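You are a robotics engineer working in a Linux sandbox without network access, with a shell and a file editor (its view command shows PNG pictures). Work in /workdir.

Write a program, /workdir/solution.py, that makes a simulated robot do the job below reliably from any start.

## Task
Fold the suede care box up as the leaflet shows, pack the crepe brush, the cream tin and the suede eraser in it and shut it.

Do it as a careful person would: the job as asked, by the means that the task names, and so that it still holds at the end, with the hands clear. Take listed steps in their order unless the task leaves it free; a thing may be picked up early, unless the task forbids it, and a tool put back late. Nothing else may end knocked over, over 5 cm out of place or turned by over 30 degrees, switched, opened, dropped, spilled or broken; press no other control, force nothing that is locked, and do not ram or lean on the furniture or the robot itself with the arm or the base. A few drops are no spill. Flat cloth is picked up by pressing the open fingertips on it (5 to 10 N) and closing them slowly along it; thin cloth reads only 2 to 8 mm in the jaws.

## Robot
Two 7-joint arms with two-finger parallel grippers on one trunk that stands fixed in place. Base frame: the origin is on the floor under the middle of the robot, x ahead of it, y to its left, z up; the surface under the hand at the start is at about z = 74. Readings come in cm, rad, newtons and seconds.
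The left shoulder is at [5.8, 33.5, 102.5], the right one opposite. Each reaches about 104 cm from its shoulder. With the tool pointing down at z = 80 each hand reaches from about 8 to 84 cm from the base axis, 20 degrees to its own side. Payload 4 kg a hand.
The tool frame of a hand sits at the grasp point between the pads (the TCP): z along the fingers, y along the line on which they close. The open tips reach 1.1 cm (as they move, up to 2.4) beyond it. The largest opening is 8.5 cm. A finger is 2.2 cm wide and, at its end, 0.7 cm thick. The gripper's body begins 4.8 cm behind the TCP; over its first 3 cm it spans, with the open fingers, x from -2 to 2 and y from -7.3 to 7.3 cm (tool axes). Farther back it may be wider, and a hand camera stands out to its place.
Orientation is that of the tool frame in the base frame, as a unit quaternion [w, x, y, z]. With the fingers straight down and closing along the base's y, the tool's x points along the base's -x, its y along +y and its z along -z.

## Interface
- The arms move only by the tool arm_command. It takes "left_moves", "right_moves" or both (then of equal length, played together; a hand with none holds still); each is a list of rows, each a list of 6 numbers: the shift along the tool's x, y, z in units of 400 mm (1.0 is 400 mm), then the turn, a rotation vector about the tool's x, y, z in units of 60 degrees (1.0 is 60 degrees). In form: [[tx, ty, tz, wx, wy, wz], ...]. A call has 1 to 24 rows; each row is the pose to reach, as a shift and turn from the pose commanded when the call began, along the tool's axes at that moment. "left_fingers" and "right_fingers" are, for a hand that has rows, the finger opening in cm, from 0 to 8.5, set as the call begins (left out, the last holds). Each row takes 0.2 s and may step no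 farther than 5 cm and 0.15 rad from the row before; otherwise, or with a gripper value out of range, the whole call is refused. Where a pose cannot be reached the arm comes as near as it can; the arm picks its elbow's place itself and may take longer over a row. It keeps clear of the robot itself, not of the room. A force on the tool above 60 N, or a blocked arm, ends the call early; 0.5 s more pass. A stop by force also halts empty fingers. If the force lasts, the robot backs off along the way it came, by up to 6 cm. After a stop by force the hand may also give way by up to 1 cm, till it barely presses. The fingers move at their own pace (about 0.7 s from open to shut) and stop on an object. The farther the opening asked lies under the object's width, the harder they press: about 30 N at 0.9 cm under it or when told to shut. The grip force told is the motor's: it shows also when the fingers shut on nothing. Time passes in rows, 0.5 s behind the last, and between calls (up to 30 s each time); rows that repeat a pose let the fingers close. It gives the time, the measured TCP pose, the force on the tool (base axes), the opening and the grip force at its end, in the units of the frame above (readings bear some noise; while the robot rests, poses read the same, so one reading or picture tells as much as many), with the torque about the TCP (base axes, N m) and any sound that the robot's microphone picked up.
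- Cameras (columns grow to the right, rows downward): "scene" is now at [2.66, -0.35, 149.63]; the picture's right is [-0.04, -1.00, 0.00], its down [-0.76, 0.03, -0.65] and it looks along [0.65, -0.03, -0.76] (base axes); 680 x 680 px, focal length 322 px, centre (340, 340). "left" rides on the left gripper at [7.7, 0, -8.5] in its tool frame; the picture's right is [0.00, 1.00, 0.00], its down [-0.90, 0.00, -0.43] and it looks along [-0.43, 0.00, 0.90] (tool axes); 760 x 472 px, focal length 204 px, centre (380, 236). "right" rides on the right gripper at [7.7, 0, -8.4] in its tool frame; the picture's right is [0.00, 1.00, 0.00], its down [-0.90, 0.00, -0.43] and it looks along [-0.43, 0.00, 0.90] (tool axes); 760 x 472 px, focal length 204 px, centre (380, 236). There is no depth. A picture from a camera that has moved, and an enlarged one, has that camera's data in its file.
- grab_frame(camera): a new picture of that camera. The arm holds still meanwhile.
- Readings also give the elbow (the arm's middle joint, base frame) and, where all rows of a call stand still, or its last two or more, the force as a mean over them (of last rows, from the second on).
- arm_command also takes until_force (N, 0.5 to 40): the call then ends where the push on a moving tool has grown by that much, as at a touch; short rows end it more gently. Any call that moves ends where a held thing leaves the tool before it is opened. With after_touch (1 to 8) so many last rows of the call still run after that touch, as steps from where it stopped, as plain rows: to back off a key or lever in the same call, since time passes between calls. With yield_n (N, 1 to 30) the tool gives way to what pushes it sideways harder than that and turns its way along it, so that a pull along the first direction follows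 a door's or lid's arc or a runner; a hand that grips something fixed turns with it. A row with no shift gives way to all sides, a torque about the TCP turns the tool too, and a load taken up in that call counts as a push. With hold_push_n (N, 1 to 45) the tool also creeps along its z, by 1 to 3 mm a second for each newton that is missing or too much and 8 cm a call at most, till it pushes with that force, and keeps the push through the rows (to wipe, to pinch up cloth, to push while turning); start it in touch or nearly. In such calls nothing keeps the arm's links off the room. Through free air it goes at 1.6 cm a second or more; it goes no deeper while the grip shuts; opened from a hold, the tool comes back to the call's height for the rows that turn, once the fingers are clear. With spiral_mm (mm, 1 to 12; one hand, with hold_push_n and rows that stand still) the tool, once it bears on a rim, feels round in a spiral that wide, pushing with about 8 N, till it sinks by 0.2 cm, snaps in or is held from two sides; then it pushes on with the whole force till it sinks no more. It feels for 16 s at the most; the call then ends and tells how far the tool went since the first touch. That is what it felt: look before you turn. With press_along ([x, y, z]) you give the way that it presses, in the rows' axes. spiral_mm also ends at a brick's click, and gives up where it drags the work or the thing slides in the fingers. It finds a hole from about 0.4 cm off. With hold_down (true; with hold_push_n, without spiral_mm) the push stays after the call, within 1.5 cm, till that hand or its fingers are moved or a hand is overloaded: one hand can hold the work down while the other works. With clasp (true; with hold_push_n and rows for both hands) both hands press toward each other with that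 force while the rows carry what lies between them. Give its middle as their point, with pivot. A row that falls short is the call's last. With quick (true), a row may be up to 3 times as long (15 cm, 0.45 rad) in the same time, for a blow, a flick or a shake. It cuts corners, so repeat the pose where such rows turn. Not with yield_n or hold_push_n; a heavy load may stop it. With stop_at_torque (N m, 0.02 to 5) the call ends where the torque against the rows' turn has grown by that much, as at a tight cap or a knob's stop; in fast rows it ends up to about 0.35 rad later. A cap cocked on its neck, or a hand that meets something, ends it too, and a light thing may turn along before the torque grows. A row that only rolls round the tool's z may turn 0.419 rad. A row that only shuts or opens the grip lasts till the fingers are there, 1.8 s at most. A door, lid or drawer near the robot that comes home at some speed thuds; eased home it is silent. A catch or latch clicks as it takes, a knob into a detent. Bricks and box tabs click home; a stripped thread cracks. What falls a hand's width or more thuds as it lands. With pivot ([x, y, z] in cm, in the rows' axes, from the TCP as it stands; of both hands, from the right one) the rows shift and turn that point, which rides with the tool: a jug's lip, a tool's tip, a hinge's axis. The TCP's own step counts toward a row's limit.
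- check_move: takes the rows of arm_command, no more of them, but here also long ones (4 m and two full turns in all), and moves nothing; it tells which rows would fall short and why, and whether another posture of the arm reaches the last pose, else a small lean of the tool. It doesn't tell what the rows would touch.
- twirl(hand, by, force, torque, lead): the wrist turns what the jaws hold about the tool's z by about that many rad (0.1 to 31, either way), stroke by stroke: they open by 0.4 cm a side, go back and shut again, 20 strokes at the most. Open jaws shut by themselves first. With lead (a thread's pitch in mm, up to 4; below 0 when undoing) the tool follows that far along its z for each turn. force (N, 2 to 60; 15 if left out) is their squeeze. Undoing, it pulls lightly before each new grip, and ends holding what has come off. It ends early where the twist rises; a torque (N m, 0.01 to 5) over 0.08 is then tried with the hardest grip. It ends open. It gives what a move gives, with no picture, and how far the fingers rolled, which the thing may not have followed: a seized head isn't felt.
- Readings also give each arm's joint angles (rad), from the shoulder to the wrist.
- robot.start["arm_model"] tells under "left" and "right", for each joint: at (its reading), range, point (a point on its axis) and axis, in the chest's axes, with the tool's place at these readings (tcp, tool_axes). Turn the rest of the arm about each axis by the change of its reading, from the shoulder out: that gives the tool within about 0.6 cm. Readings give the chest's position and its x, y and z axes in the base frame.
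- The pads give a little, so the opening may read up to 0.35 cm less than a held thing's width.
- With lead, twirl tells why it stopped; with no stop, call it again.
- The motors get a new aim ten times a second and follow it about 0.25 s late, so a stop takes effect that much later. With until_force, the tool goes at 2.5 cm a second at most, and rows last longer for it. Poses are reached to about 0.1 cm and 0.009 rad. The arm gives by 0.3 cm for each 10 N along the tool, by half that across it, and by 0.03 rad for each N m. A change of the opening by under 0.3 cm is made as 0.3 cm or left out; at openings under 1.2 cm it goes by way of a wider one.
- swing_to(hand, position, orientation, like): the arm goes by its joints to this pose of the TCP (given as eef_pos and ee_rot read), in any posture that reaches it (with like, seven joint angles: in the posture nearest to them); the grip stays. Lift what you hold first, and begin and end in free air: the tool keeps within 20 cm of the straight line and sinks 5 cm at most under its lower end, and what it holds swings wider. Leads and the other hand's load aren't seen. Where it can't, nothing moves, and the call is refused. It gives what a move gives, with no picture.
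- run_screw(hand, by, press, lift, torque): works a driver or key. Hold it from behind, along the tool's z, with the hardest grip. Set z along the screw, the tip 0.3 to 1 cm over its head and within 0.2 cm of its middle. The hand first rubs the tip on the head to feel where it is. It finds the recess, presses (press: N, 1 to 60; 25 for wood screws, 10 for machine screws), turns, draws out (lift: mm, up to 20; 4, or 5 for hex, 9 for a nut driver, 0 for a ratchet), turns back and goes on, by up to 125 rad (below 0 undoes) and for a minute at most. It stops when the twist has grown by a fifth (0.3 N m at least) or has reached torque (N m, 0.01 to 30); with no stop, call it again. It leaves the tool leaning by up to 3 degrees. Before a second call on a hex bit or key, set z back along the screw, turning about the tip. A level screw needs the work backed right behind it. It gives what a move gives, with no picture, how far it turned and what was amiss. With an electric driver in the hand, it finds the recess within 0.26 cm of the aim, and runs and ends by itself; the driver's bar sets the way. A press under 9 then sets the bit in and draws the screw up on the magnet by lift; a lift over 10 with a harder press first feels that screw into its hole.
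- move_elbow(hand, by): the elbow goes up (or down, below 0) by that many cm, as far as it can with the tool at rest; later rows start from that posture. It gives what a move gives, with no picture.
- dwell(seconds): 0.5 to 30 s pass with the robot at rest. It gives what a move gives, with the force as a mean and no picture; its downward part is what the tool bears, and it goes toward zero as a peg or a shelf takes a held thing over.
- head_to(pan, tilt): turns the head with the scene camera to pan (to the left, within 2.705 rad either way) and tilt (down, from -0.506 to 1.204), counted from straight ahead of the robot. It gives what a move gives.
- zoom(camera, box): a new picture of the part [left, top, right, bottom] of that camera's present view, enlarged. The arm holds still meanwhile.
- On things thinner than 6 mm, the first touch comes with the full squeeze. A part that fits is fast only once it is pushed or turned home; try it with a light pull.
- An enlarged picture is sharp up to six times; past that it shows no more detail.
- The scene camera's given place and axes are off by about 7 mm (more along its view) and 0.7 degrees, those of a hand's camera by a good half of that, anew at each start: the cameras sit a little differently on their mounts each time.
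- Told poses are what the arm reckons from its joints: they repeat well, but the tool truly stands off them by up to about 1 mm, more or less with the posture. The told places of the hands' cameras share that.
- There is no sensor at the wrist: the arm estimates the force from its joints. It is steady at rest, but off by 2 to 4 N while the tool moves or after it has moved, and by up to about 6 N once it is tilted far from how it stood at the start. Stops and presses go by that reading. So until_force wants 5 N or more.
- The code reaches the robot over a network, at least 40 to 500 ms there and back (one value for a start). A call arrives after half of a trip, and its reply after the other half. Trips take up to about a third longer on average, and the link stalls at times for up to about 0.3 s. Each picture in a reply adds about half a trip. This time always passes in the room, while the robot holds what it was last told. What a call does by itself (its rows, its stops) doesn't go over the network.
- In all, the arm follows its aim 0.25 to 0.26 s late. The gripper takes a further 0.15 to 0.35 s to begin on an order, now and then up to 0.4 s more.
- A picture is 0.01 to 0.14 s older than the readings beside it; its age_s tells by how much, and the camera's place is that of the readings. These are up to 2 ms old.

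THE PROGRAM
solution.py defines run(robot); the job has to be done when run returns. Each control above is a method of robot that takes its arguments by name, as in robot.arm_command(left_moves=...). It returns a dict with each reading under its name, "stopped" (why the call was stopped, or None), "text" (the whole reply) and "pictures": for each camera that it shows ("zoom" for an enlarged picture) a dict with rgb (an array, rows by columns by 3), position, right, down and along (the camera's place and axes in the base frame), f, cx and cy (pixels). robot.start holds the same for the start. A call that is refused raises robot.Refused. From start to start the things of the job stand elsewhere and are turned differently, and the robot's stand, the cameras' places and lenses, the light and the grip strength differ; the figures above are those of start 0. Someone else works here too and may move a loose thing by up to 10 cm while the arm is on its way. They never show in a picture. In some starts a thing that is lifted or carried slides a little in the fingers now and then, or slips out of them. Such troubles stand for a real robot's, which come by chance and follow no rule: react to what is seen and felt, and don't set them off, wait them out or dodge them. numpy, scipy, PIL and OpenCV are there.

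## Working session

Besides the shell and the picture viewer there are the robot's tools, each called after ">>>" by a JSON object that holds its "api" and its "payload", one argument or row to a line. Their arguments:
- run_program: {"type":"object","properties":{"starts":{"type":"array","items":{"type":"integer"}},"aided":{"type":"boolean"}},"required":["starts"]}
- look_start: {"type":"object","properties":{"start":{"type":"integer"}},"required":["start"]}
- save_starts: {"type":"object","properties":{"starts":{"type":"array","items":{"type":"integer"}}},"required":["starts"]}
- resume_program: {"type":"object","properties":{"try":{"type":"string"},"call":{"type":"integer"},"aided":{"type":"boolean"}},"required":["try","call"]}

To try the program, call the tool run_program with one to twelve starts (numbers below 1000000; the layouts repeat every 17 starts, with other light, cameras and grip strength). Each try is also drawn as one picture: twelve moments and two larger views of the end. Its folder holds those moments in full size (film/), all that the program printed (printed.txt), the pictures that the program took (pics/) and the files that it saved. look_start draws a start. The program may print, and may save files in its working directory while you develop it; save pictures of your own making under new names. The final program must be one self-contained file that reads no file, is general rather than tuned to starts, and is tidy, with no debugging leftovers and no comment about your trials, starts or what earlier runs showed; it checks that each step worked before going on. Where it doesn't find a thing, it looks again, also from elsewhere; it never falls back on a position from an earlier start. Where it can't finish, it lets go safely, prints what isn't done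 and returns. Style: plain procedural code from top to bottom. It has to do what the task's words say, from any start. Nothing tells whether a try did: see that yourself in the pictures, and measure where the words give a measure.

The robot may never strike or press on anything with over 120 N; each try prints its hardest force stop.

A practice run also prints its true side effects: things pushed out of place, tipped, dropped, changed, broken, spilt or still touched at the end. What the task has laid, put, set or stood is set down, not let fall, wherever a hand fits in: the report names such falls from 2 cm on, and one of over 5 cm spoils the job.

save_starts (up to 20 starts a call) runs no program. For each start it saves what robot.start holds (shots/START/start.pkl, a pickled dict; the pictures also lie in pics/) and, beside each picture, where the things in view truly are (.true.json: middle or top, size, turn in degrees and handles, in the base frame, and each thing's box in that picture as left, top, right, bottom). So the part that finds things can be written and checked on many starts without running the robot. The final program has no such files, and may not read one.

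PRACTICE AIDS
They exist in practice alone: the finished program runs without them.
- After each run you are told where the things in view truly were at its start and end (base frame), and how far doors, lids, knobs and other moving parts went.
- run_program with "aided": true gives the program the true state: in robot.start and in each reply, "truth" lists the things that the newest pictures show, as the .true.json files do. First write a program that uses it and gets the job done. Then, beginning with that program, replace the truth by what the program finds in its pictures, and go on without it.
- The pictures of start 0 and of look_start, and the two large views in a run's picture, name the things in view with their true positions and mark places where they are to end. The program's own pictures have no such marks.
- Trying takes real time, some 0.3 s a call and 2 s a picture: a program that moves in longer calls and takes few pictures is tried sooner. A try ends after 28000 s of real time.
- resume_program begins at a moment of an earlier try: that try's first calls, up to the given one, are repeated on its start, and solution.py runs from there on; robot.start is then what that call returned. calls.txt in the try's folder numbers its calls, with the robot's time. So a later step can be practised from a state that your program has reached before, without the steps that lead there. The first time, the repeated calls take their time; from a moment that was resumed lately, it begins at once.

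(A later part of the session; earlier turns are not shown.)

```bash
cd /workdir && ls && wc -l vis.py arm.py see.py job.py dev.py && cat vis.py
```

```text
arm.py
brief.py
dev.py
end.py
final.py
job.py
last.sh
mk.py
odd.py
off.py
old
ortho.py
pics
rim.py
runs
see.py
sheet.py
shots
solution.py
start0
t1.py
t10.py
t11.py
t2.py
t3.py
t4.py
t5.py
t6.py
t7.py
t8.py
t9.py
v
vis.py
  232 vis.py
  182 arm.py
  150 see.py
  495 job.py
   56 dev.py
 1115 total
from types import SimpleNamespace

import cv2
import numpy as np
from scipy.optimize import least_squares
from scipy.spatial.transform import Rotation

TABLE = 74.0
HALF = 0.14          # half the card's thickness

# Length, width and height.
THINGS = {'crepe brush': (10.0, 3.4, 2.6), 'cream tin': (5.2, 5.2, 2.2), 'suede eraser': (5.8, 2.7, 1.9)}


def both_ways(half):
    """An outline from its one half, mirrored across the box's long axis."""
    return half + [(-u, v) for u, v in half[::-1]]


# Each panel: the panel it hangs on, a point of that crease, the way it points
# from there and its outline, all as the blank lies flat.
PANELS = {
    'floor': (None, None, None, both_ways([(8.65, -7.67), (8.65, 7.67)])),
    'front': ('floor', (0, 7.67), (0, 1), both_ways([(8.8, 7.67), (8.8, 12.76)])),
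    'top': ('front', (0, 12.76), (0, 1), both_ways([(8.4, 12.76), (8.4, 13.44)])),
    'inner': ('top', (0, 13.44), (0, 1), both_ways([(8.4, 13.44), (8.1, 18.3), (6.3, 18.45)])),
    'back': ('floor', (0, -7.67), (0, -1), both_ways([(8.65, -7.67), (8.65, -12.75)])),
    'lid': ('back', (0, -12.75), (0, -1), both_ways([(8.2, -12.75), (8.2, -27.07)])),
    'flap': ('lid', (0, -27.07), (0, -1), both_ways([(7.8, -27.07), (6.6, -31.33)])),
}
for side, s in (('left', -1), ('right', 1)):
    PANELS[side + ' side'] = ('floor', (8.65 * s, 0), (s, 0), [
        (u * s, v) for u in (8.65, 13.77) for v in (-7.32, 7.32)])
    PANELS[side + ' front ear'] = (side + ' side', (0, 7.32), (0, 1), [
        (u * s, v) for u, v in ((8.98, 7.32), (13.6, 7.32), (13.6, 11.3), (12.6, 13.3), (8.98, 13.3))])
    PANELS[side + ' back ear'] = (side + ' side', (0, -7.32), (0, -1), [
        (u * s, -v) for u, v in ((8.98, 7.32), (13.6, 7.32), (13.6, 11.1), (12.6, 13.1), (8.98, 13.1))])
    PANELS[side + ' wing'] = ('lid', (8.2 * s, 0), (s, 0), [
        (u * s, -v) for u, v in ((8.2, 13.35), (9.0, 13.5), (10.0, 14.15), (10.9, 15.15), (11.7, 16.25),
                                 (12.55, 17.95), (12.55, 24.7), (8.2, 26.4))])

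# Between which corners of its outline a kind of panel shows the card's flutes.
CUT_EDGE = {'side': [2, 3], 'ear': [1, 2], 'wing': [5, 6], 'flap': [2, 3]}
DBG = []  # DEV


def turn(axis, degrees):
    return cv2.Rodrigues(np.radians(degrees) * np.array(axis, float))[0]


def panel_corners(pose, folds):
    """The corners of each panel in the base frame, for a pose (x, y, yaw) and the creases' angles."""
    frames, corners = {}, {}
    for name, (parent, crease, way, outline) in PANELS.items():
        if parent is None:
            R, t = turn((0, 0, 1), pose[2]), np.array([pose[0], pose[1], TABLE + HALF])
        else:
            R0, t0 = frames[parent]
            R = R0 @ turn((way[1], -way[0], 0), folds.get(name, 0.0))
            t = t0 + (R0 - R) @ [*crease, 0]
        frames[name] = R, t
        corners[name] = np.array([(u, v, z) for u, v in outline for z in (-HALF, HALF)]) @ R.T + t
    return corners


def camera_of(picture, error=np.zeros(6)):
    """A picture's camera (place, axes, focal length, centre), corrected by the error of its mount."""
    axes = np.array([picture['right'], picture['down'], picture['along']], float).T
    return (np.array(picture['position'], float) + axes @ error[:3], axes @ turn(error[3:], 1),
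            float(picture['f']), np.array([picture['cx'], picture['cy']], float) - 0.5)


def project(camera, points):
    place, axes, f, centre = camera
    d = (np.asarray(points, float) - place) @ axes
    return centre + f * d[..., :2] / np.maximum(d[..., 2:], 1.0)


def on_level(camera, pixels, z):
    """Where the rays through these pixels meet the level z."""
    place, axes, f, centre = camera
    rays = np.insert((np.asarray(pixels, float) - centre) / f, 2, 1.0, axis=-1) @ axes.T
    return place + rays * ((z - place[2]) / rays[..., 2:])


def hues(picture):
    """Red and blue against green, as logarithms: light and shade leave these nearly alone."""
    log = np.log(cv2.GaussianBlur(np.asarray(picture['rgb'], np.float32), (0, 0), 0.8) + 4)
    return np.dstack([log[..., 0] - log[..., 1], log[..., 2] - log[..., 1]])


def hue_at(picture, camera, points):
    """The usual hue at those of the points that the picture shows."""
    hue = hues(picture)
    x, y = project(camera, points).round().astype(int).reshape(-1, 2).T
    shown = (x >= 0) & (y >= 0) & (x < hue.shape[1]) & (y < hue.shape[0])
    return hue[y[shown], x[shown]]


def grid(x0, x1, y0, y1, step, z=TABLE):
    x, y = np.meshgrid(np.arange(x0, x1, step), np.arange(y0, y1, step))
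    return np.dstack([x, y, np.full_like(x, z)])


def learn_hues(picture, camera, points):
    """The hues of the purple table and of the card, from a stretch that shows both."""
    hue = hue_at(picture, camera, points)
    blue = hue[:, 1]
    table = np.median(hue[blue > np.percentile(blue, 90) - 0.15], axis=0)
    brown = hue[(blue < table[1] - 0.45) & (np.abs(hue[:, 0] - table[0]) < 0.2)]
    return table, np.median(brown, axis=0) if len(brown) else table + [0.05, -0.7]


def spread(mask, pixels):
    size = 2 * max(int(round(pixels)), 1) + 1
    return cv2.dilate(mask.astype(np.uint8), cv2.getStructuringElement(cv2.MORPH_ELLIPSE, (size, size))) > 0


def table_and_card(picture, known):
    """The pixels that show the table and those that show card."""
    hue = hues(picture)
    table, card = known
    gap = table[1] - card[1]
    is_table = (hue[..., 1] > table[1] - 0.25 * gap) & (np.abs(hue[..., 0] - table[0]) < 0.12)
    is_card = (hue[..., 1] < card[1] + 0.25 * gap) & (np.abs(hue[..., 0] - card[0]) < 0.1)
    return [cv2.medianBlur(m.astype(np.uint8), 5) > 0 for m in (is_table, is_card)]


def card_rim(picture, camera, known, pose, most=500):
    """Pixels on the line where card ends and the table shows."""
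    is_table, is_card = table_and_card(picture, known)
    per_cm = camera[2] / np.linalg.norm(camera[0] - [pose[0], pose[1], TABLE])
    is_table = spread(~spread(~is_table, 0.25 * per_cm), 0.25 * per_cm)
    rim = spread(is_table, 1) & spread(~is_table, 1) & spread(is_card, 0.3 * per_cm + 3)
    y, x = np.nonzero(rim)
    return np.column_stack([x, y])[::len(x) // most + 1].astype(float), per_cm


def outside(camera, corners, pixels):
    """How many pixels each of these lies outside the picture of the panels (below 0: inside)."""
    best = np.full(len(pixels), 1e3)
    for points in corners.values():
        hull = cv2.convexHull(project(camera, points).astype(np.float32), returnPoints=False)[:, 0]
        a = project(camera, points[hull])
        along = np.roll(a, -1, axis=0) - a
        normal = np.column_stack([along[:, 1], -along[:, 0]]) / (np.hypot(*along.T)[:, None] + 1e-9)
        best = np.minimum(best, (pixels @ normal.T - (a * normal).sum(1)).max(1))
    return best


def from_above(image, camera, points):
    x, y = np.moveaxis(project(camera, points).astype(np.float32), -1, 0)
    return cv2.remap(np.asarray(image, np.float32), np.ascontiguousarray(x), np.ascontiguousarray(y), cv2.INTER_LINEAR)


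def filled(outlines, shape):
    mask = np.zeros(shape, np.uint8)
    for points in outlines:
        cv2.fillConvexPoly(mask, cv2.convexHull((16 * points).astype(np.int32)), 1, shift=4)
    return mask > 0


def search(votes, camera, plane, model, yaws, margin):
    """The pose on the plane where the model's outline has the votes for it inside and those against it around."""
    middle, step = plane.mean((0, 1)), plane[0, 1, 0] - plane[0, 0, 0]
    votes = from_above(votes, camera, plane)
    best = -np.inf, None
    for yaw in yaws:
        outlines = [(on_level(camera, project(camera, points), middle[2]) - middle)[:, :2] / step
                    for points in model((*middle[:2], yaw))]
        half = int(np.abs(np.vstack(outlines)).max() + margin / step) + 2
        inside = filled([points + half for points in outlines], [2 * half + 1] * 2)
        around = spread(inside, margin / step) & ~inside
        score = cv2.filter2D(votes, -1, inside / inside.sum() - around / around.sum(), borderType=cv2.BORDER_REPLICATE)
        if score.max() > best[0]:
            best = score.max(), np.r_[plane.reshape(-1, 3)[score.argmax(), :2], yaw]
    return best


def search_box(picture, camera, known, plane, folds):
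    is_table, is_card = table_and_card(picture, known)
    top = filled([np.argwhere(~spread(~is_table, 5))[:, ::-1]], is_table.shape)
    return search(1.0 * (is_card & top) - is_table, camera, plane,
                  lambda pose: panel_corners(pose, folds).values(), range(-180, 180, 3), 2.0)


def thing_corners(name, pose):
    length, width, height = THINGS[name]
    if length == width:
        outline = [(np.cos(a), np.sin(a)) for a in np.arange(0, 6.28, 0.3)]
    else:
        outline = [(-1, -1), (-1, 1), (1, 1), (1, -1)]
    points = np.array([(u * length / 2, v * width / 2, z) for u, v in outline for z in (0.3, height - 0.1)])
    return points @ turn((0, 0, 1), pose[2]).T + [pose[0], pose[1], TABLE]


def thing_votes(name, picture, table, box):
    """Each pixel's say: most for the thing's own colours, against for the table, the box and the other things."""
    red, blue = np.moveaxis(hues(picture) - table, -1, 0)
    is_table = (blue > -0.14) & (np.abs(red) < 0.12)
    light = np.log(cv2.GaussianBlur(np.asarray(picture['rgb'], np.float32)[..., 1], (0, 0), 0.8) + 4)
    light -= np.percentile(light[is_table], 70)
    colours = {'crepe brush': (red > 0.07) & (red < 0.28) & (light < -0.35),
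               'cream tin': red < -0.15,
               'suede eraser': (red > 0.28) | ((light > 0.15) & (red > -0.06))}
    is_card = box & (blue < -0.45) & (red > -0.06) & (red < 0.25)
    return np.select([is_table | is_card, colours[name], sum(colours.values()) > 0], [-1.0, 1.2, -0.5], 0.5)


def settle(misses, start, priors):
    """Least squares that cares less and less for outliers; priors are each unknown's expected change."""
    x = start = np.array(start, float)
    for width in (1.0, 0.3, 0.1):
        def residuals(x):
            m = misses(x) / width
            return np.r_[np.sign(m) * np.sqrt(np.log1p(m * m)), (x - start) / priors]
        x = least_squares(residuals, x, max_nfev=15).x
    return x


def cut_angle(picture, camera, pose, folds, name):
    """A crease's angle, told by the dark flutes in its panel's cut edge; 0 if no such edge stands up."""
    per_cm = camera[2] / np.linalg.norm(camera[0] - [pose[0], pose[1], TABLE])
    light = np.log(np.asarray(picture['rgb'], np.float32)[..., 1] + 4)
    flutes = cv2.morphologyEx(light, cv2.MORPH_BLACKHAT, np.ones([2 * round(0.2 * per_cm) + 1] * 2))
    flutes = cv2.GaussianBlur(np.minimum(flutes, 0.8), (0, 0), 0.12 * per_cm)
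    angles, scores = np.arange(20, 116), []
    for angle in angles:
        ends = panel_corners(pose, {**folds, name: angle})[name].reshape(-1, 2, 3).mean(1)[CUT_EDGE[name.split()[-1]]]
        scores.append(np.sqrt(from_above(flutes, camera, np.linspace(*ends, 30)[None])).mean() ** 2)
    DBG.append((max(scores), np.median(flutes)))  # DEV
    return float(angles[np.argmax(scores)]) if max(scores) > np.median(flutes) + 0.12 else 0.0
```

```bash
cd /workdir && cat see.py && cat dev.py && cat mk.py
```

```text
# ---------------------------------------------------------------- looking

def scene_view(points):
    """An enlarged picture from the head that takes in these points, and its camera."""
    pixels = project(camera_of(now.wide, now.scene_error), points)
    middle, half = (pixels.max(0) + pixels.min(0)) / 2, np.ptp(pixels, axis=0).max() / 2 + 10
    size = now.wide['rgb'].shape[0]
    box = np.clip(np.r_[middle - half, middle + half], 0, size - 1).astype(int).tolist()
    picture = call('zoom', camera='scene', box=box)['pictures']['zoom']
    return picture, camera_of(picture, now.scene_error)


def box_view():
    return scene_view(np.vstack(list(panel_corners(now.pose, now.folds).values())))


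def survey(pan):
    """Finds the blank, and with it how the cameras really sit, and the table's edge."""
    for hand in OTHER:
        park(hand)
    call('head_to', pan=pan, tilt=0.93)
    now.wide = call('grab_frame', camera='scene')['pictures']['scene']
    now.scene_error, now.folds, now.share = np.zeros(6), {}, 1.0
    now.hues = learn_hues(now.wide, camera_of(now.wide), grid(50, 82, -55, 15, 0.5))
    match, now.pose = search_box(now.wide, camera_of(now.wide), now.hues, grid(15, 115, -75, 45, 1.0), {})
    if match < 1.1:
        return False
    close, camera = box_view()

    middle, views = spot(0, -6, 17), []
    for side, lean, toward in ((-90, 18, 125), (0, 25, 180), (90, 18, -125)):
        move('right', (middle + 7 * heading(toward), tool(side, lean, toward)), step=4.5)
        views.append(call('grab_frame', camera='right')['pictures']['right'])
    known = learn_hues(views[1], camera_of(views[1]), grid(-15, 18, -30, 30, 0.5) + [*middle[:2], 0])
    rims = [card_rim(view, camera_of(view), known, now.pose) for view in views]

    def hand_misses(x):
        corners = panel_corners(x[:3], {})
        return np.concatenate([outside(camera_of(view, x[3:9]), corners, rim) / per_cm - x[9]
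                               for view, (rim, per_cm) in zip(views, rims)])
    by_hand = settle(hand_misses, np.r_[now.pose, np.zeros(7)], [9] * 3 + [0.4] * 6 + [0.1])
    now.pose = by_hand[:3]

    rim, per_cm = card_rim(close, camera, now.hues, now.pose)
    corners = panel_corners(now.pose, {})

    def head_misses(x):
        return outside(camera_of(close, x[:6]), corners, rim) / per_cm - x[6]
    by_head = settle(head_misses, np.zeros(7), [0.4] * 6 + [0.1])
    now.scene_error = by_head[:6]

    plane = grid(20, 70, -45, 15, 0.2, TABLE - 3)
    shown = from_above(table_and_card(now.wide, now.hues)[0], camera_of(now.wide, now.scene_error), plane) > 0.5
    now.edge = float(np.median(plane[0, (~spread(~shown, 3)).argmax(1), 0])) - 0.9
    note(f'survey {match:.2f} {agreement(hand_misses(by_hand)):.2f} {agreement(head_misses(by_head)):.2f} E{now.edge:.1f} {now.pose}')  # DEV
    return agreement(hand_misses(by_hand)) > 0.5 and agreement(head_misses(by_head)) > 0.7 and max(abs(by_head)) < 2.5


def agreement(misses):
    """The share of the card's rim near the model that lies on the model's outline."""
    return (np.abs(misses) < 0.3).sum() / max((misses < 6).sum(), 150)


def fit_box(start, guess):
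    picture, camera = now.view
    rim, per_cm = card_rim(picture, camera, now.hues, start)
    rim = rim[on_level(camera, rim, TABLE)[:, 0] > now.edge + 0.5]

    def misses(x):
        return outside(camera, panel_corners(x[:3], {**now.folds, **dict(zip(guess, x[3:]))}), rim) / per_cm
    x = settle(misses, [*start, *guess.values()], [2, 2, 4] + [5] * len(guess))
    return agreement(misses(x)), x[:3], dict(zip(guess, x[3:]))


def look(*guesses):
    """Brings the box's pose up to date, and the creases by the guess that fits best. False if the box had moved."""
    guesses = guesses or [{}]
    expected, starts = now.pose, [now.pose] * len(guesses)
    for attempt in range(3):
        now.view = box_view()
        share, pose, folds = max(map(fit_box, starts, guesses), key=lambda fit: fit[0])
        seen(share, pose, folds)  # DEV
        if share > min(0.7 - 0.1 * attempt, max(now.share - 0.12, 0.5)):
            now.pose, now.share = pose, share
            now.folds.update(folds)
            return attempt == 0 and np.linalg.norm((pose - expected) * [1, 1, 0.25]) < 1.5
        for hand in OTHER:
            let_up(hand)
            park(hand)
        plane = grid(-45, 45, -45, 45, 1.0) + [*expected[:2], 0]
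        picture, camera = scene_view(plane.reshape(-1, 3))
        matches, starts = zip(*(search_box(picture, camera, now.hues, plane, {**now.folds, **guess})
                                for guess in guesses))
        now.pose = starts[np.argmax(matches)]
    raise Unfinished('the box is not to be seen')


def measure(*names):
    """Reads these creases' angles off the last look, and gives the last."""
    for name in names:
        now.folds[name] = cut_angle(*now.view, now.pose, now.folds, name)
        log(f'      {name} {now.folds[name]:.0f} ({DBG[-1][0]:.2f}/{DBG[-1][1]:.3f})')  # DEV
    return now.folds[names[-1]]


def thing_in(name, picture, camera, middle, span):
    """The pose of a thing that lies within span of a place, or None if the picture shows none."""
    def around(place, span, step):
        return grid(-span, span + step, -span, span + step, step, TABLE + THINGS[name][2] / 2) + [*place[:2], 0]

    def model(pose):
        return [thing_corners(name, pose)]
    table, _ = learn_hues(picture, camera, around(middle, max(span, 20), 0.5))
    box = filled([project(camera, points) for points in panel_corners(now.pose, now.folds).values()],
                 picture['rgb'].shape[:2])
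    votes = thing_votes(name, picture, table, box)
    _, pose = search(votes, camera, around(middle, span, 0.3), model, range(0, 180, 15), 0.9)
    score, pose = search(votes, camera, around(pose, 9, 0.1), model, pose[2] + np.arange(-12, 13, 3), 0.7)
    DBG.append((score, pose, votes)); thing_note(name, score, pose)  # DEV
    return pose if score > 1.15 else None


def table_view():
    return scene_view(grid(now.edge, now.edge + 52, now.pose[1] - 15, 46, 1.0).reshape(-1, 3))


def by_left_hand(name, middle, span):
    picture = call('grab_frame', camera='left')['pictures']['left']
    save(picture, 'hand%03d' % now.n)  # DEV
    return thing_in(name, picture, camera_of(picture), middle, span)


def find_thing(name):
    """A thing's pose, from the head or else from the left hand's camera, and the corners of the things near it."""
    park('left')
    look()
    picture, camera = table_view()
    save(picture, 'table%03d' % now.n)  # DEV
    pose = thing_in(name, picture, camera, (now.edge + 25, 3), 42)
    for u, v in ((0, 0), (12, 8), (0, 25), (15, 35)):
        if pose is not None:
            break
        hop('left', tip_at(spot(u, v, 24), tool(-40, 28, 140)), 24, fingers=8.5)
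        pose = by_left_hand(name, spot(u, v, 0), 25)
    if pose is None:
        raise Unfinished(f'the {name} is not to be seen')
    near = {other: thing_in(other, picture, camera, pose, 35) for other in THINGS.keys() - now.packed - {name}}
    return pose, [thing_corners(other, at) for other, at in near.items() if at is not None]


import pickle, json, builtins
from PIL import Image
np.set_printoptions(suppress=True,precision=2,linewidth=200)
SHORT={'right side':'SL','left side':'SR','right front ear':'FEL','left front ear':'FER','right back ear':'BEL','left back ear':'BER','front wall':'FW','wall top':'WT','inner wall':'IW','back wall':'BW','lid':'Lid','lid flap':'Flap','right lid wing':'WL','left lid wing':'WR'}
class Abort(Exception): pass
def log(*a):
    with open('log.txt','a') as f: builtins.print(*a,file=f)
def truth(): return {t['name'].replace('suede care box ',''):t for t in now.reading.get('truth',[])}
def rel(p): return (np.array(p)-spot(0,0,0))@turn((0,0,1),now.pose[2])
def note(tag='',hands=()):
    T=truth(); s=f"[{now.n}] {tag}: "+' '.join(f"{v}={T[k]["now"]:.0f}" for k,v in SHORT.items() if k in T and abs(T[k]['now'])>0.9)
    if 'suede care box' in T:
        b=T['suede care box']; s+=f" | err {rel(b['centre'])[:2].round(1)} {(b['yaw']-now.pose[2])%360-180:.1f}"+(f" tilt {b['tilt']}" if b['tilt'] else '')
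    for h in ([hands] if isinstance(hands,str) else hands):
        p,R=measured(h); s+=f" | {h[0]} {rel(p+R[:,2]*TIP).round(1)} F{(force(h)@turn((0,0,1),now.pose[2])).round(0)} o{now.reading[h+'_opening']:.2f}"
    log(s)
def save(p,name):
    Image.fromarray(np.asarray(p['rgb']).astype(np.uint8)).save(name+'.png')
    json.dump({k:(np.asarray(v).tolist()) for k,v in p.items() if k!='rgb'},open(name+'.json','w'))
def snap(name='',c=None,half=14):
    p,_=box_view() if c is None else scene_view(np.array([spot(*c)+[0,half,0],spot(*c)-[0,half,0]])); save(p,'s%03d_'%now.n+name)
def hsnap(h): save(call('grab_frame',camera=h)['pictures'][h],'s%03d_'%now.n+h)
def seen(share,pose,folds):
    picture,camera=now.view
    save(picture,'raw%03d'%now.n); im=np.ascontiguousarray(picture['rgb']).astype(np.uint8)
    for pts in panel_corners(pose,{**now.folds,**folds}).values(): cv2.polylines(im,[cv2.convexHull((project(camera,pts)*8).astype(np.int32))],True,(0,255,255),1,cv2.LINE_AA,3)
    Image.fromarray(im).save('s%03d_look.png'%now.n)
    old=now.pose; now.pose=pose
    note(f"look {share:.2f} d{(pose-old).round(1)} "+' '.join(f"{''.join(w[0] for w in k.split()) if ' ' in k else k}={v:.0f}" for k,v in folds.items())); now.pose=old
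def thing_note(name,score,pose):
    t=truth().get(name)
    log(f"[{now.n}]   {name} {score:.2f} {pose.round(1)} rel{rel([*pose[:2],74])[:2].round(1)}"+(f" err {(pose[:2]-t['centre'][:2]).round(1)} {(pose[2]-t['yaw']+90)%180-90:.0f} z{t['centre'][2]} tilt{t['tilt']}" if t else ''))
def dump():
    d={k:v for k,v in vars(now).items() if k not in('robot','reading','wide','view')}
    d['reading']={k:v for k,v in now.reading.items() if k not in('pictures','text','arm_model')}
    if hasattr(now,'wide'): d['wide']={**now.wide,'rgb':np.zeros((680,0))}
    with open('state.txt','a') as f: f.write(f'{now.n} '+pickle.dumps(d).hex()+'\n')
plain_call=call
def call(control,**kw):
    dump(); now.n+=1; r=plain_call(control,**kw)
    for l in r['text'].split('\n'):
        if l and not l.startswith(('stops so','clock','left_','right_','chest','head pan','left joints allow','right joints allow')) and control not in('zoom','grab_frame'): log(f'   <{now.n}>',l[:200])
    if ABORT and (r.get('stopped') and ('blocked' in r['text'] or 'passed its limit' in r['text']) or 'out of reach' in r['text']): raise Abort
    return r
def dev(robot):
    now.robot=robot; now.reading=dict(robot.start); now.n=0; now.clicks=0; now.packed=set(); now.aim={h:measured(h) for h in OTHER}
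    if STATE: vars(now).update(min((pickle.loads(bytes.fromhex(s)) for s in STATE.split()),key=lambda d:sum(np.abs(np.array(d['reading'][k])-robot.start[k]).sum() for k in('left_joint angles','right_joint angles'))))
def steps(a=0,b=99):
    for i,(what,step,*args) in list(enumerate(STEPS))[a:b]:
        for k in range(4):
            log(f'## {i} {what} (from call {now.n})'+' RETRY'*k)
            if step(*args): break
        else: log('GAVE UP'); return
    log('ALL DONE')
"mk.py [RUN CALL] < body"
import sys,glob,textwrap,os
st=[]
for r,c in zip(sys.argv[1::2],sys.argv[2::2]):
    d=sorted(glob.glob(f'runs/{r}*'),key=len)[0]
    st.append([l.split()[1] for l in open(d+'/state.txt') if l.split()[0]==c][-1])
st=' '.join(st)
body=textwrap.indent(sys.stdin.read(),'        ')
src=''.join(open(f+'.py').read() for f in('vis','arm','see','job','dev'))
open('solution.py','w').write(src+f"\nSTATE='{st}'\nABORT={os.environ.get('ABORT',1)}\ndef run(robot):\n    dev(robot)\n    try:\n{body}\n    except (Unfinished,robot.Refused) as e: log('UNFINISHED',e)\n    except Abort: snap('abort',(0,-5,8),30); note('abort',OTHER)\n    dump()\n")
compile(open('solution.py').read(),'s','exec')
```

```bash
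cd /workdir && cat arm.py && cat final.py && ls runs | tail -20 && ls runs/066*65* runs/066*65*/pics 2>/dev/null | head -40
```

```text
# ---------------------------------------------------------------- moving the hands

TIP = 2.4            # from the TCP to the ends of the shut fingers
OTHER = {'left': 'right', 'right': 'left'}
OUTWARD = {'left': 90, 'right': -90}
ELBOW_OUT = [0.0, 0.5, -0.6, 1.5, 0.2, 1.2, -1.5]

now = SimpleNamespace()


class Unfinished(Exception):
    pass


def call(control, **arguments):
    reply = getattr(now.robot, control)(**arguments)
    now.reading.update(reply)
    now.clicks += sum(line.count('click') for line in reply['text'].split('\n') if line.startswith('heard'))
    return reply


def measured(hand):
    w, x, y, z = now.reading[hand + '_ee_rot']
    return np.array(now.reading[hand + '_eef_pos'], float), Rotation.from_quat([x, y, z, w]).as_matrix()


def force(hand):
    return np.array(now.reading[hand + '_contact_force'], float)


def heading(degrees):
    return turn((0, 0, 1), degrees)[:, 0]


def bearing(vector):
    return np.degrees(np.arctan2(vector[1], vector[0]))


def leaning(R, lean, toward):
    return turn(heading(toward + 90), lean) @ R


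def tool(camera_side, lean=0, toward=0):
    """Fingers down with the camera to that side, the hand then leant toward a heading."""
    return leaning(turn((0, 0, 1), camera_side) @ np.diag([1.0, -1.0, -1.0]), lean, toward)


def spot(u, v, z):
    """A point given across the box, along it and over the table."""
    return np.array([now.pose[0], now.pose[1], TABLE]) + turn((0, 0, 1), now.pose[2]) @ [u, v, z]


def in_box_axes(points):
    return (points - spot(0, 0, 0)) @ turn((0, 0, 1), now.pose[2])


def tip_at(point, R, part=(0, 0, TIP)):
    """The pose that brings this part of the fingers to the point."""
    return point - R @ np.array(part, float), R


def shifted(hand, by):
    return now.aim[hand][0] + by, now.aim[hand][1]


def rows_for(hand, poses):
    p0, R0 = now.aim[hand]
    return [[*(R0.T @ (p - p0) / 40), *(Rotation.from_matrix(R0.T @ R).as_rotvec() * 3 / np.pi)] for p, R in poses]


def move_both(ways, step=3.0, fingers=None, **options):
    """Takes each hand through its poses, in step with the other. False if the robot ended it early."""
    dense = {hand: [now.aim[hand]] for hand in ways}
    for goals in zip(*ways.values()):
        legs = [(d, *d[-1], p - d[-1][0], Rotation.from_matrix(R @ d[-1][1].T).as_rotvec())
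                for d, (p, R) in zip(dense.values(), goals)]
        count = 1 + int(max(max(np.linalg.norm(leg[3]) / step, np.linalg.norm(leg[4]) / 0.14) for leg in legs))
        for d, p, R, shift, twist in legs:
            d += [(p + shift * k, turn(twist, np.degrees(k)) @ R) for k in np.arange(1, count + 1) / count]
    for first in range(1, max(map(len, dense.values())), 24):
        arguments = {hand + '_moves': rows_for(hand, d[first:first + 24]) for hand, d in dense.items()}
        if fingers is not None and first == 1:
            arguments.update({hand + '_fingers': float(min(fingers, 8.5)) for hand in ways})
        reply = call('arm_command', **arguments, **options)
        if reply['stopped'] or 'out of reach' in reply['text']:
            for hand in OTHER if 'now the measured' in reply['text'] else ways:
                place, R = measured(hand)
                unturned = "row's line" in reply['text'] and np.allclose(R, now.aim[hand][1], atol=0.03)
                now.aim[hand] = place, now.aim[hand][1] if unturned else R
            return False
        for hand, d in dense.items():
            now.aim[hand] = d[first:first + 24][-1]
    return True


def move(hand, *poses, **options):
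    return move_both({hand: poses}, **options)


def grip(hand, opening):
    move(hand, now.aim[hand], fingers=opening)
    return now.reading[hand + '_opening']


def at_height(pose, z):
    """The same pose with the fingertips at least z over the table."""
    return np.r_[pose[0][:2], max(pose[0][2], TABLE + z + TIP)], pose[1]


def hop(hand, pose, over=8.0, fingers=0.0):
    """Up, across and gently down to a pose; on a long turn the hand's camera goes round by the far side.

    An arm whose posture does not let it get there tries once more from its parking place.
    """
    for _ in range(2):
        start, end = at_height(now.aim[hand], over), at_height(pose, over)
        sides = [bearing(R[:, 0]) for _, R in (start, end)]
        across = [((start[0] + end[0]) / 2, tool(np.mean(sides)))] * int(np.ptp(sides) > 150) + [end, end]
        if abs(now.reading[hand + '_opening'] - fingers) > 0.3:
            arrived = move(hand, start) and move(hand, *across, fingers=fingers)
        else:
            arrived = move(hand, start, start, *across)
        if arrived and pose[0][2] < end[0][2]:
            arrived = move(hand, pose, step=1, until_force=15)
        if 'out of reach' not in now.reading['text']:
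            break
        park(hand)
    return arrived


def park(hand):
    """Takes the arm out to its side, out of the head's view."""
    place, R = np.array([34, 0, TABLE + 26]) + 52 * heading(OUTWARD[hand]), tool(OUTWARD[hand])
    if np.linalg.norm(now.aim[hand][0] - place) < 1:
        return
    move(hand, at_height(now.aim[hand], 18))
    x, y, z, w = Rotation.from_matrix(R).as_quat().tolist()
    try:
        reply = call('swing_to', hand=hand, position=place.tolist(), orientation=[w, x, y, z], like=ELBOW_OUT)
        now.aim[hand] = measured(hand) if reply['stopped'] else (place, R)
    except now.robot.Refused:
        log('swing refused')  # DEV
        move(hand, (place, R))


def slanted(hand, lean=30):
    """The hand leant to its own side, where it leaves room for the other and for the view."""
    return tool(OUTWARD[hand], lean, OUTWARD[hand])


def stand_by(hand, over=8.0):
    """Takes the hand beside the box; a wrist that has flipped over on the way is put right by parking."""
    point = np.array([now.edge + 6, now.pose[1], TABLE + max(over, 12)]) + 20 * heading(OUTWARD[hand])
    hop(hand, tip_at(point, slanted(hand)), over)
    if now.reading[hand + '_joint angles'][5] < 0:
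        park(hand)


def press(hand, pose, push):
    """Presses down with the fingertips about where this pose has them, without pushing sideways."""
    if not hop(hand, (pose[0] + [0, 0, 1.2], pose[1])):
        return False
    free = force(hand)
    move(hand, shifted(hand, [0, 0, -1.2 - push / 20]), step=0.5)
    for _ in range(4):
        felt = force(hand) - free
        if abs(felt[2] - push) < 3 and np.hypot(*felt[:2]) < 3:
            break
        move(hand, shifted(hand, [*(0.05 * felt[:2]), np.clip(0.06 * (felt[2] - push), -0.8, 0.8)]), step=0.5)
    return True


def hold(hand, u, v, push):
    return press(hand, tip_at(spot(u, v, 2 * HALF), slanted(hand), (1.1, 0, TIP)), push)


def let_up(hand):
    p, R = measured(hand)[0], now.aim[hand][1]
    if not move(hand, (p + [0, 0, 0.1], R), (p + [0, 0, 1], R), step=0.5):
        move(hand, (p + [0, 0, 1], R))
import re,ast
doc='''"""Folds the suede care box, packs the brush, the tin and the eraser in it and shuts it.

The blank is slid so that each panel in turn overhangs the table's edge, where a finger gets under it
while the other hand holds the box down. A model of the box is fitted to the head's pictures before
and after each step. Lengths are in cm and angles in degrees; u runs across the box, v toward its front.
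"""
'''
src=doc+''.join(l for f in('vis','arm','see','job','end') for l in open(f+'.py') if not l.rstrip().endswith('# DEV'))
ast.parse(src); open('solution.py','w').write(src)
print(len(src.splitlines()),'lines; longest',max(map(len,src.splitlines())),[w for w in('DBG','note(','log(f','save(','truth') if w in src])
061_start44
061_start45
061_start46
061_start47
062_start46
063_start46
064_start46
065_start46
066_start1004
066_start105
066_start211
066_start346
066_start5002
066_start53
066_start60
066_start63
066_start65
066_start66
066_start67
066_start77788
runs/066_start65:
calls.txt
film.png
printed.txt
solution.py
```

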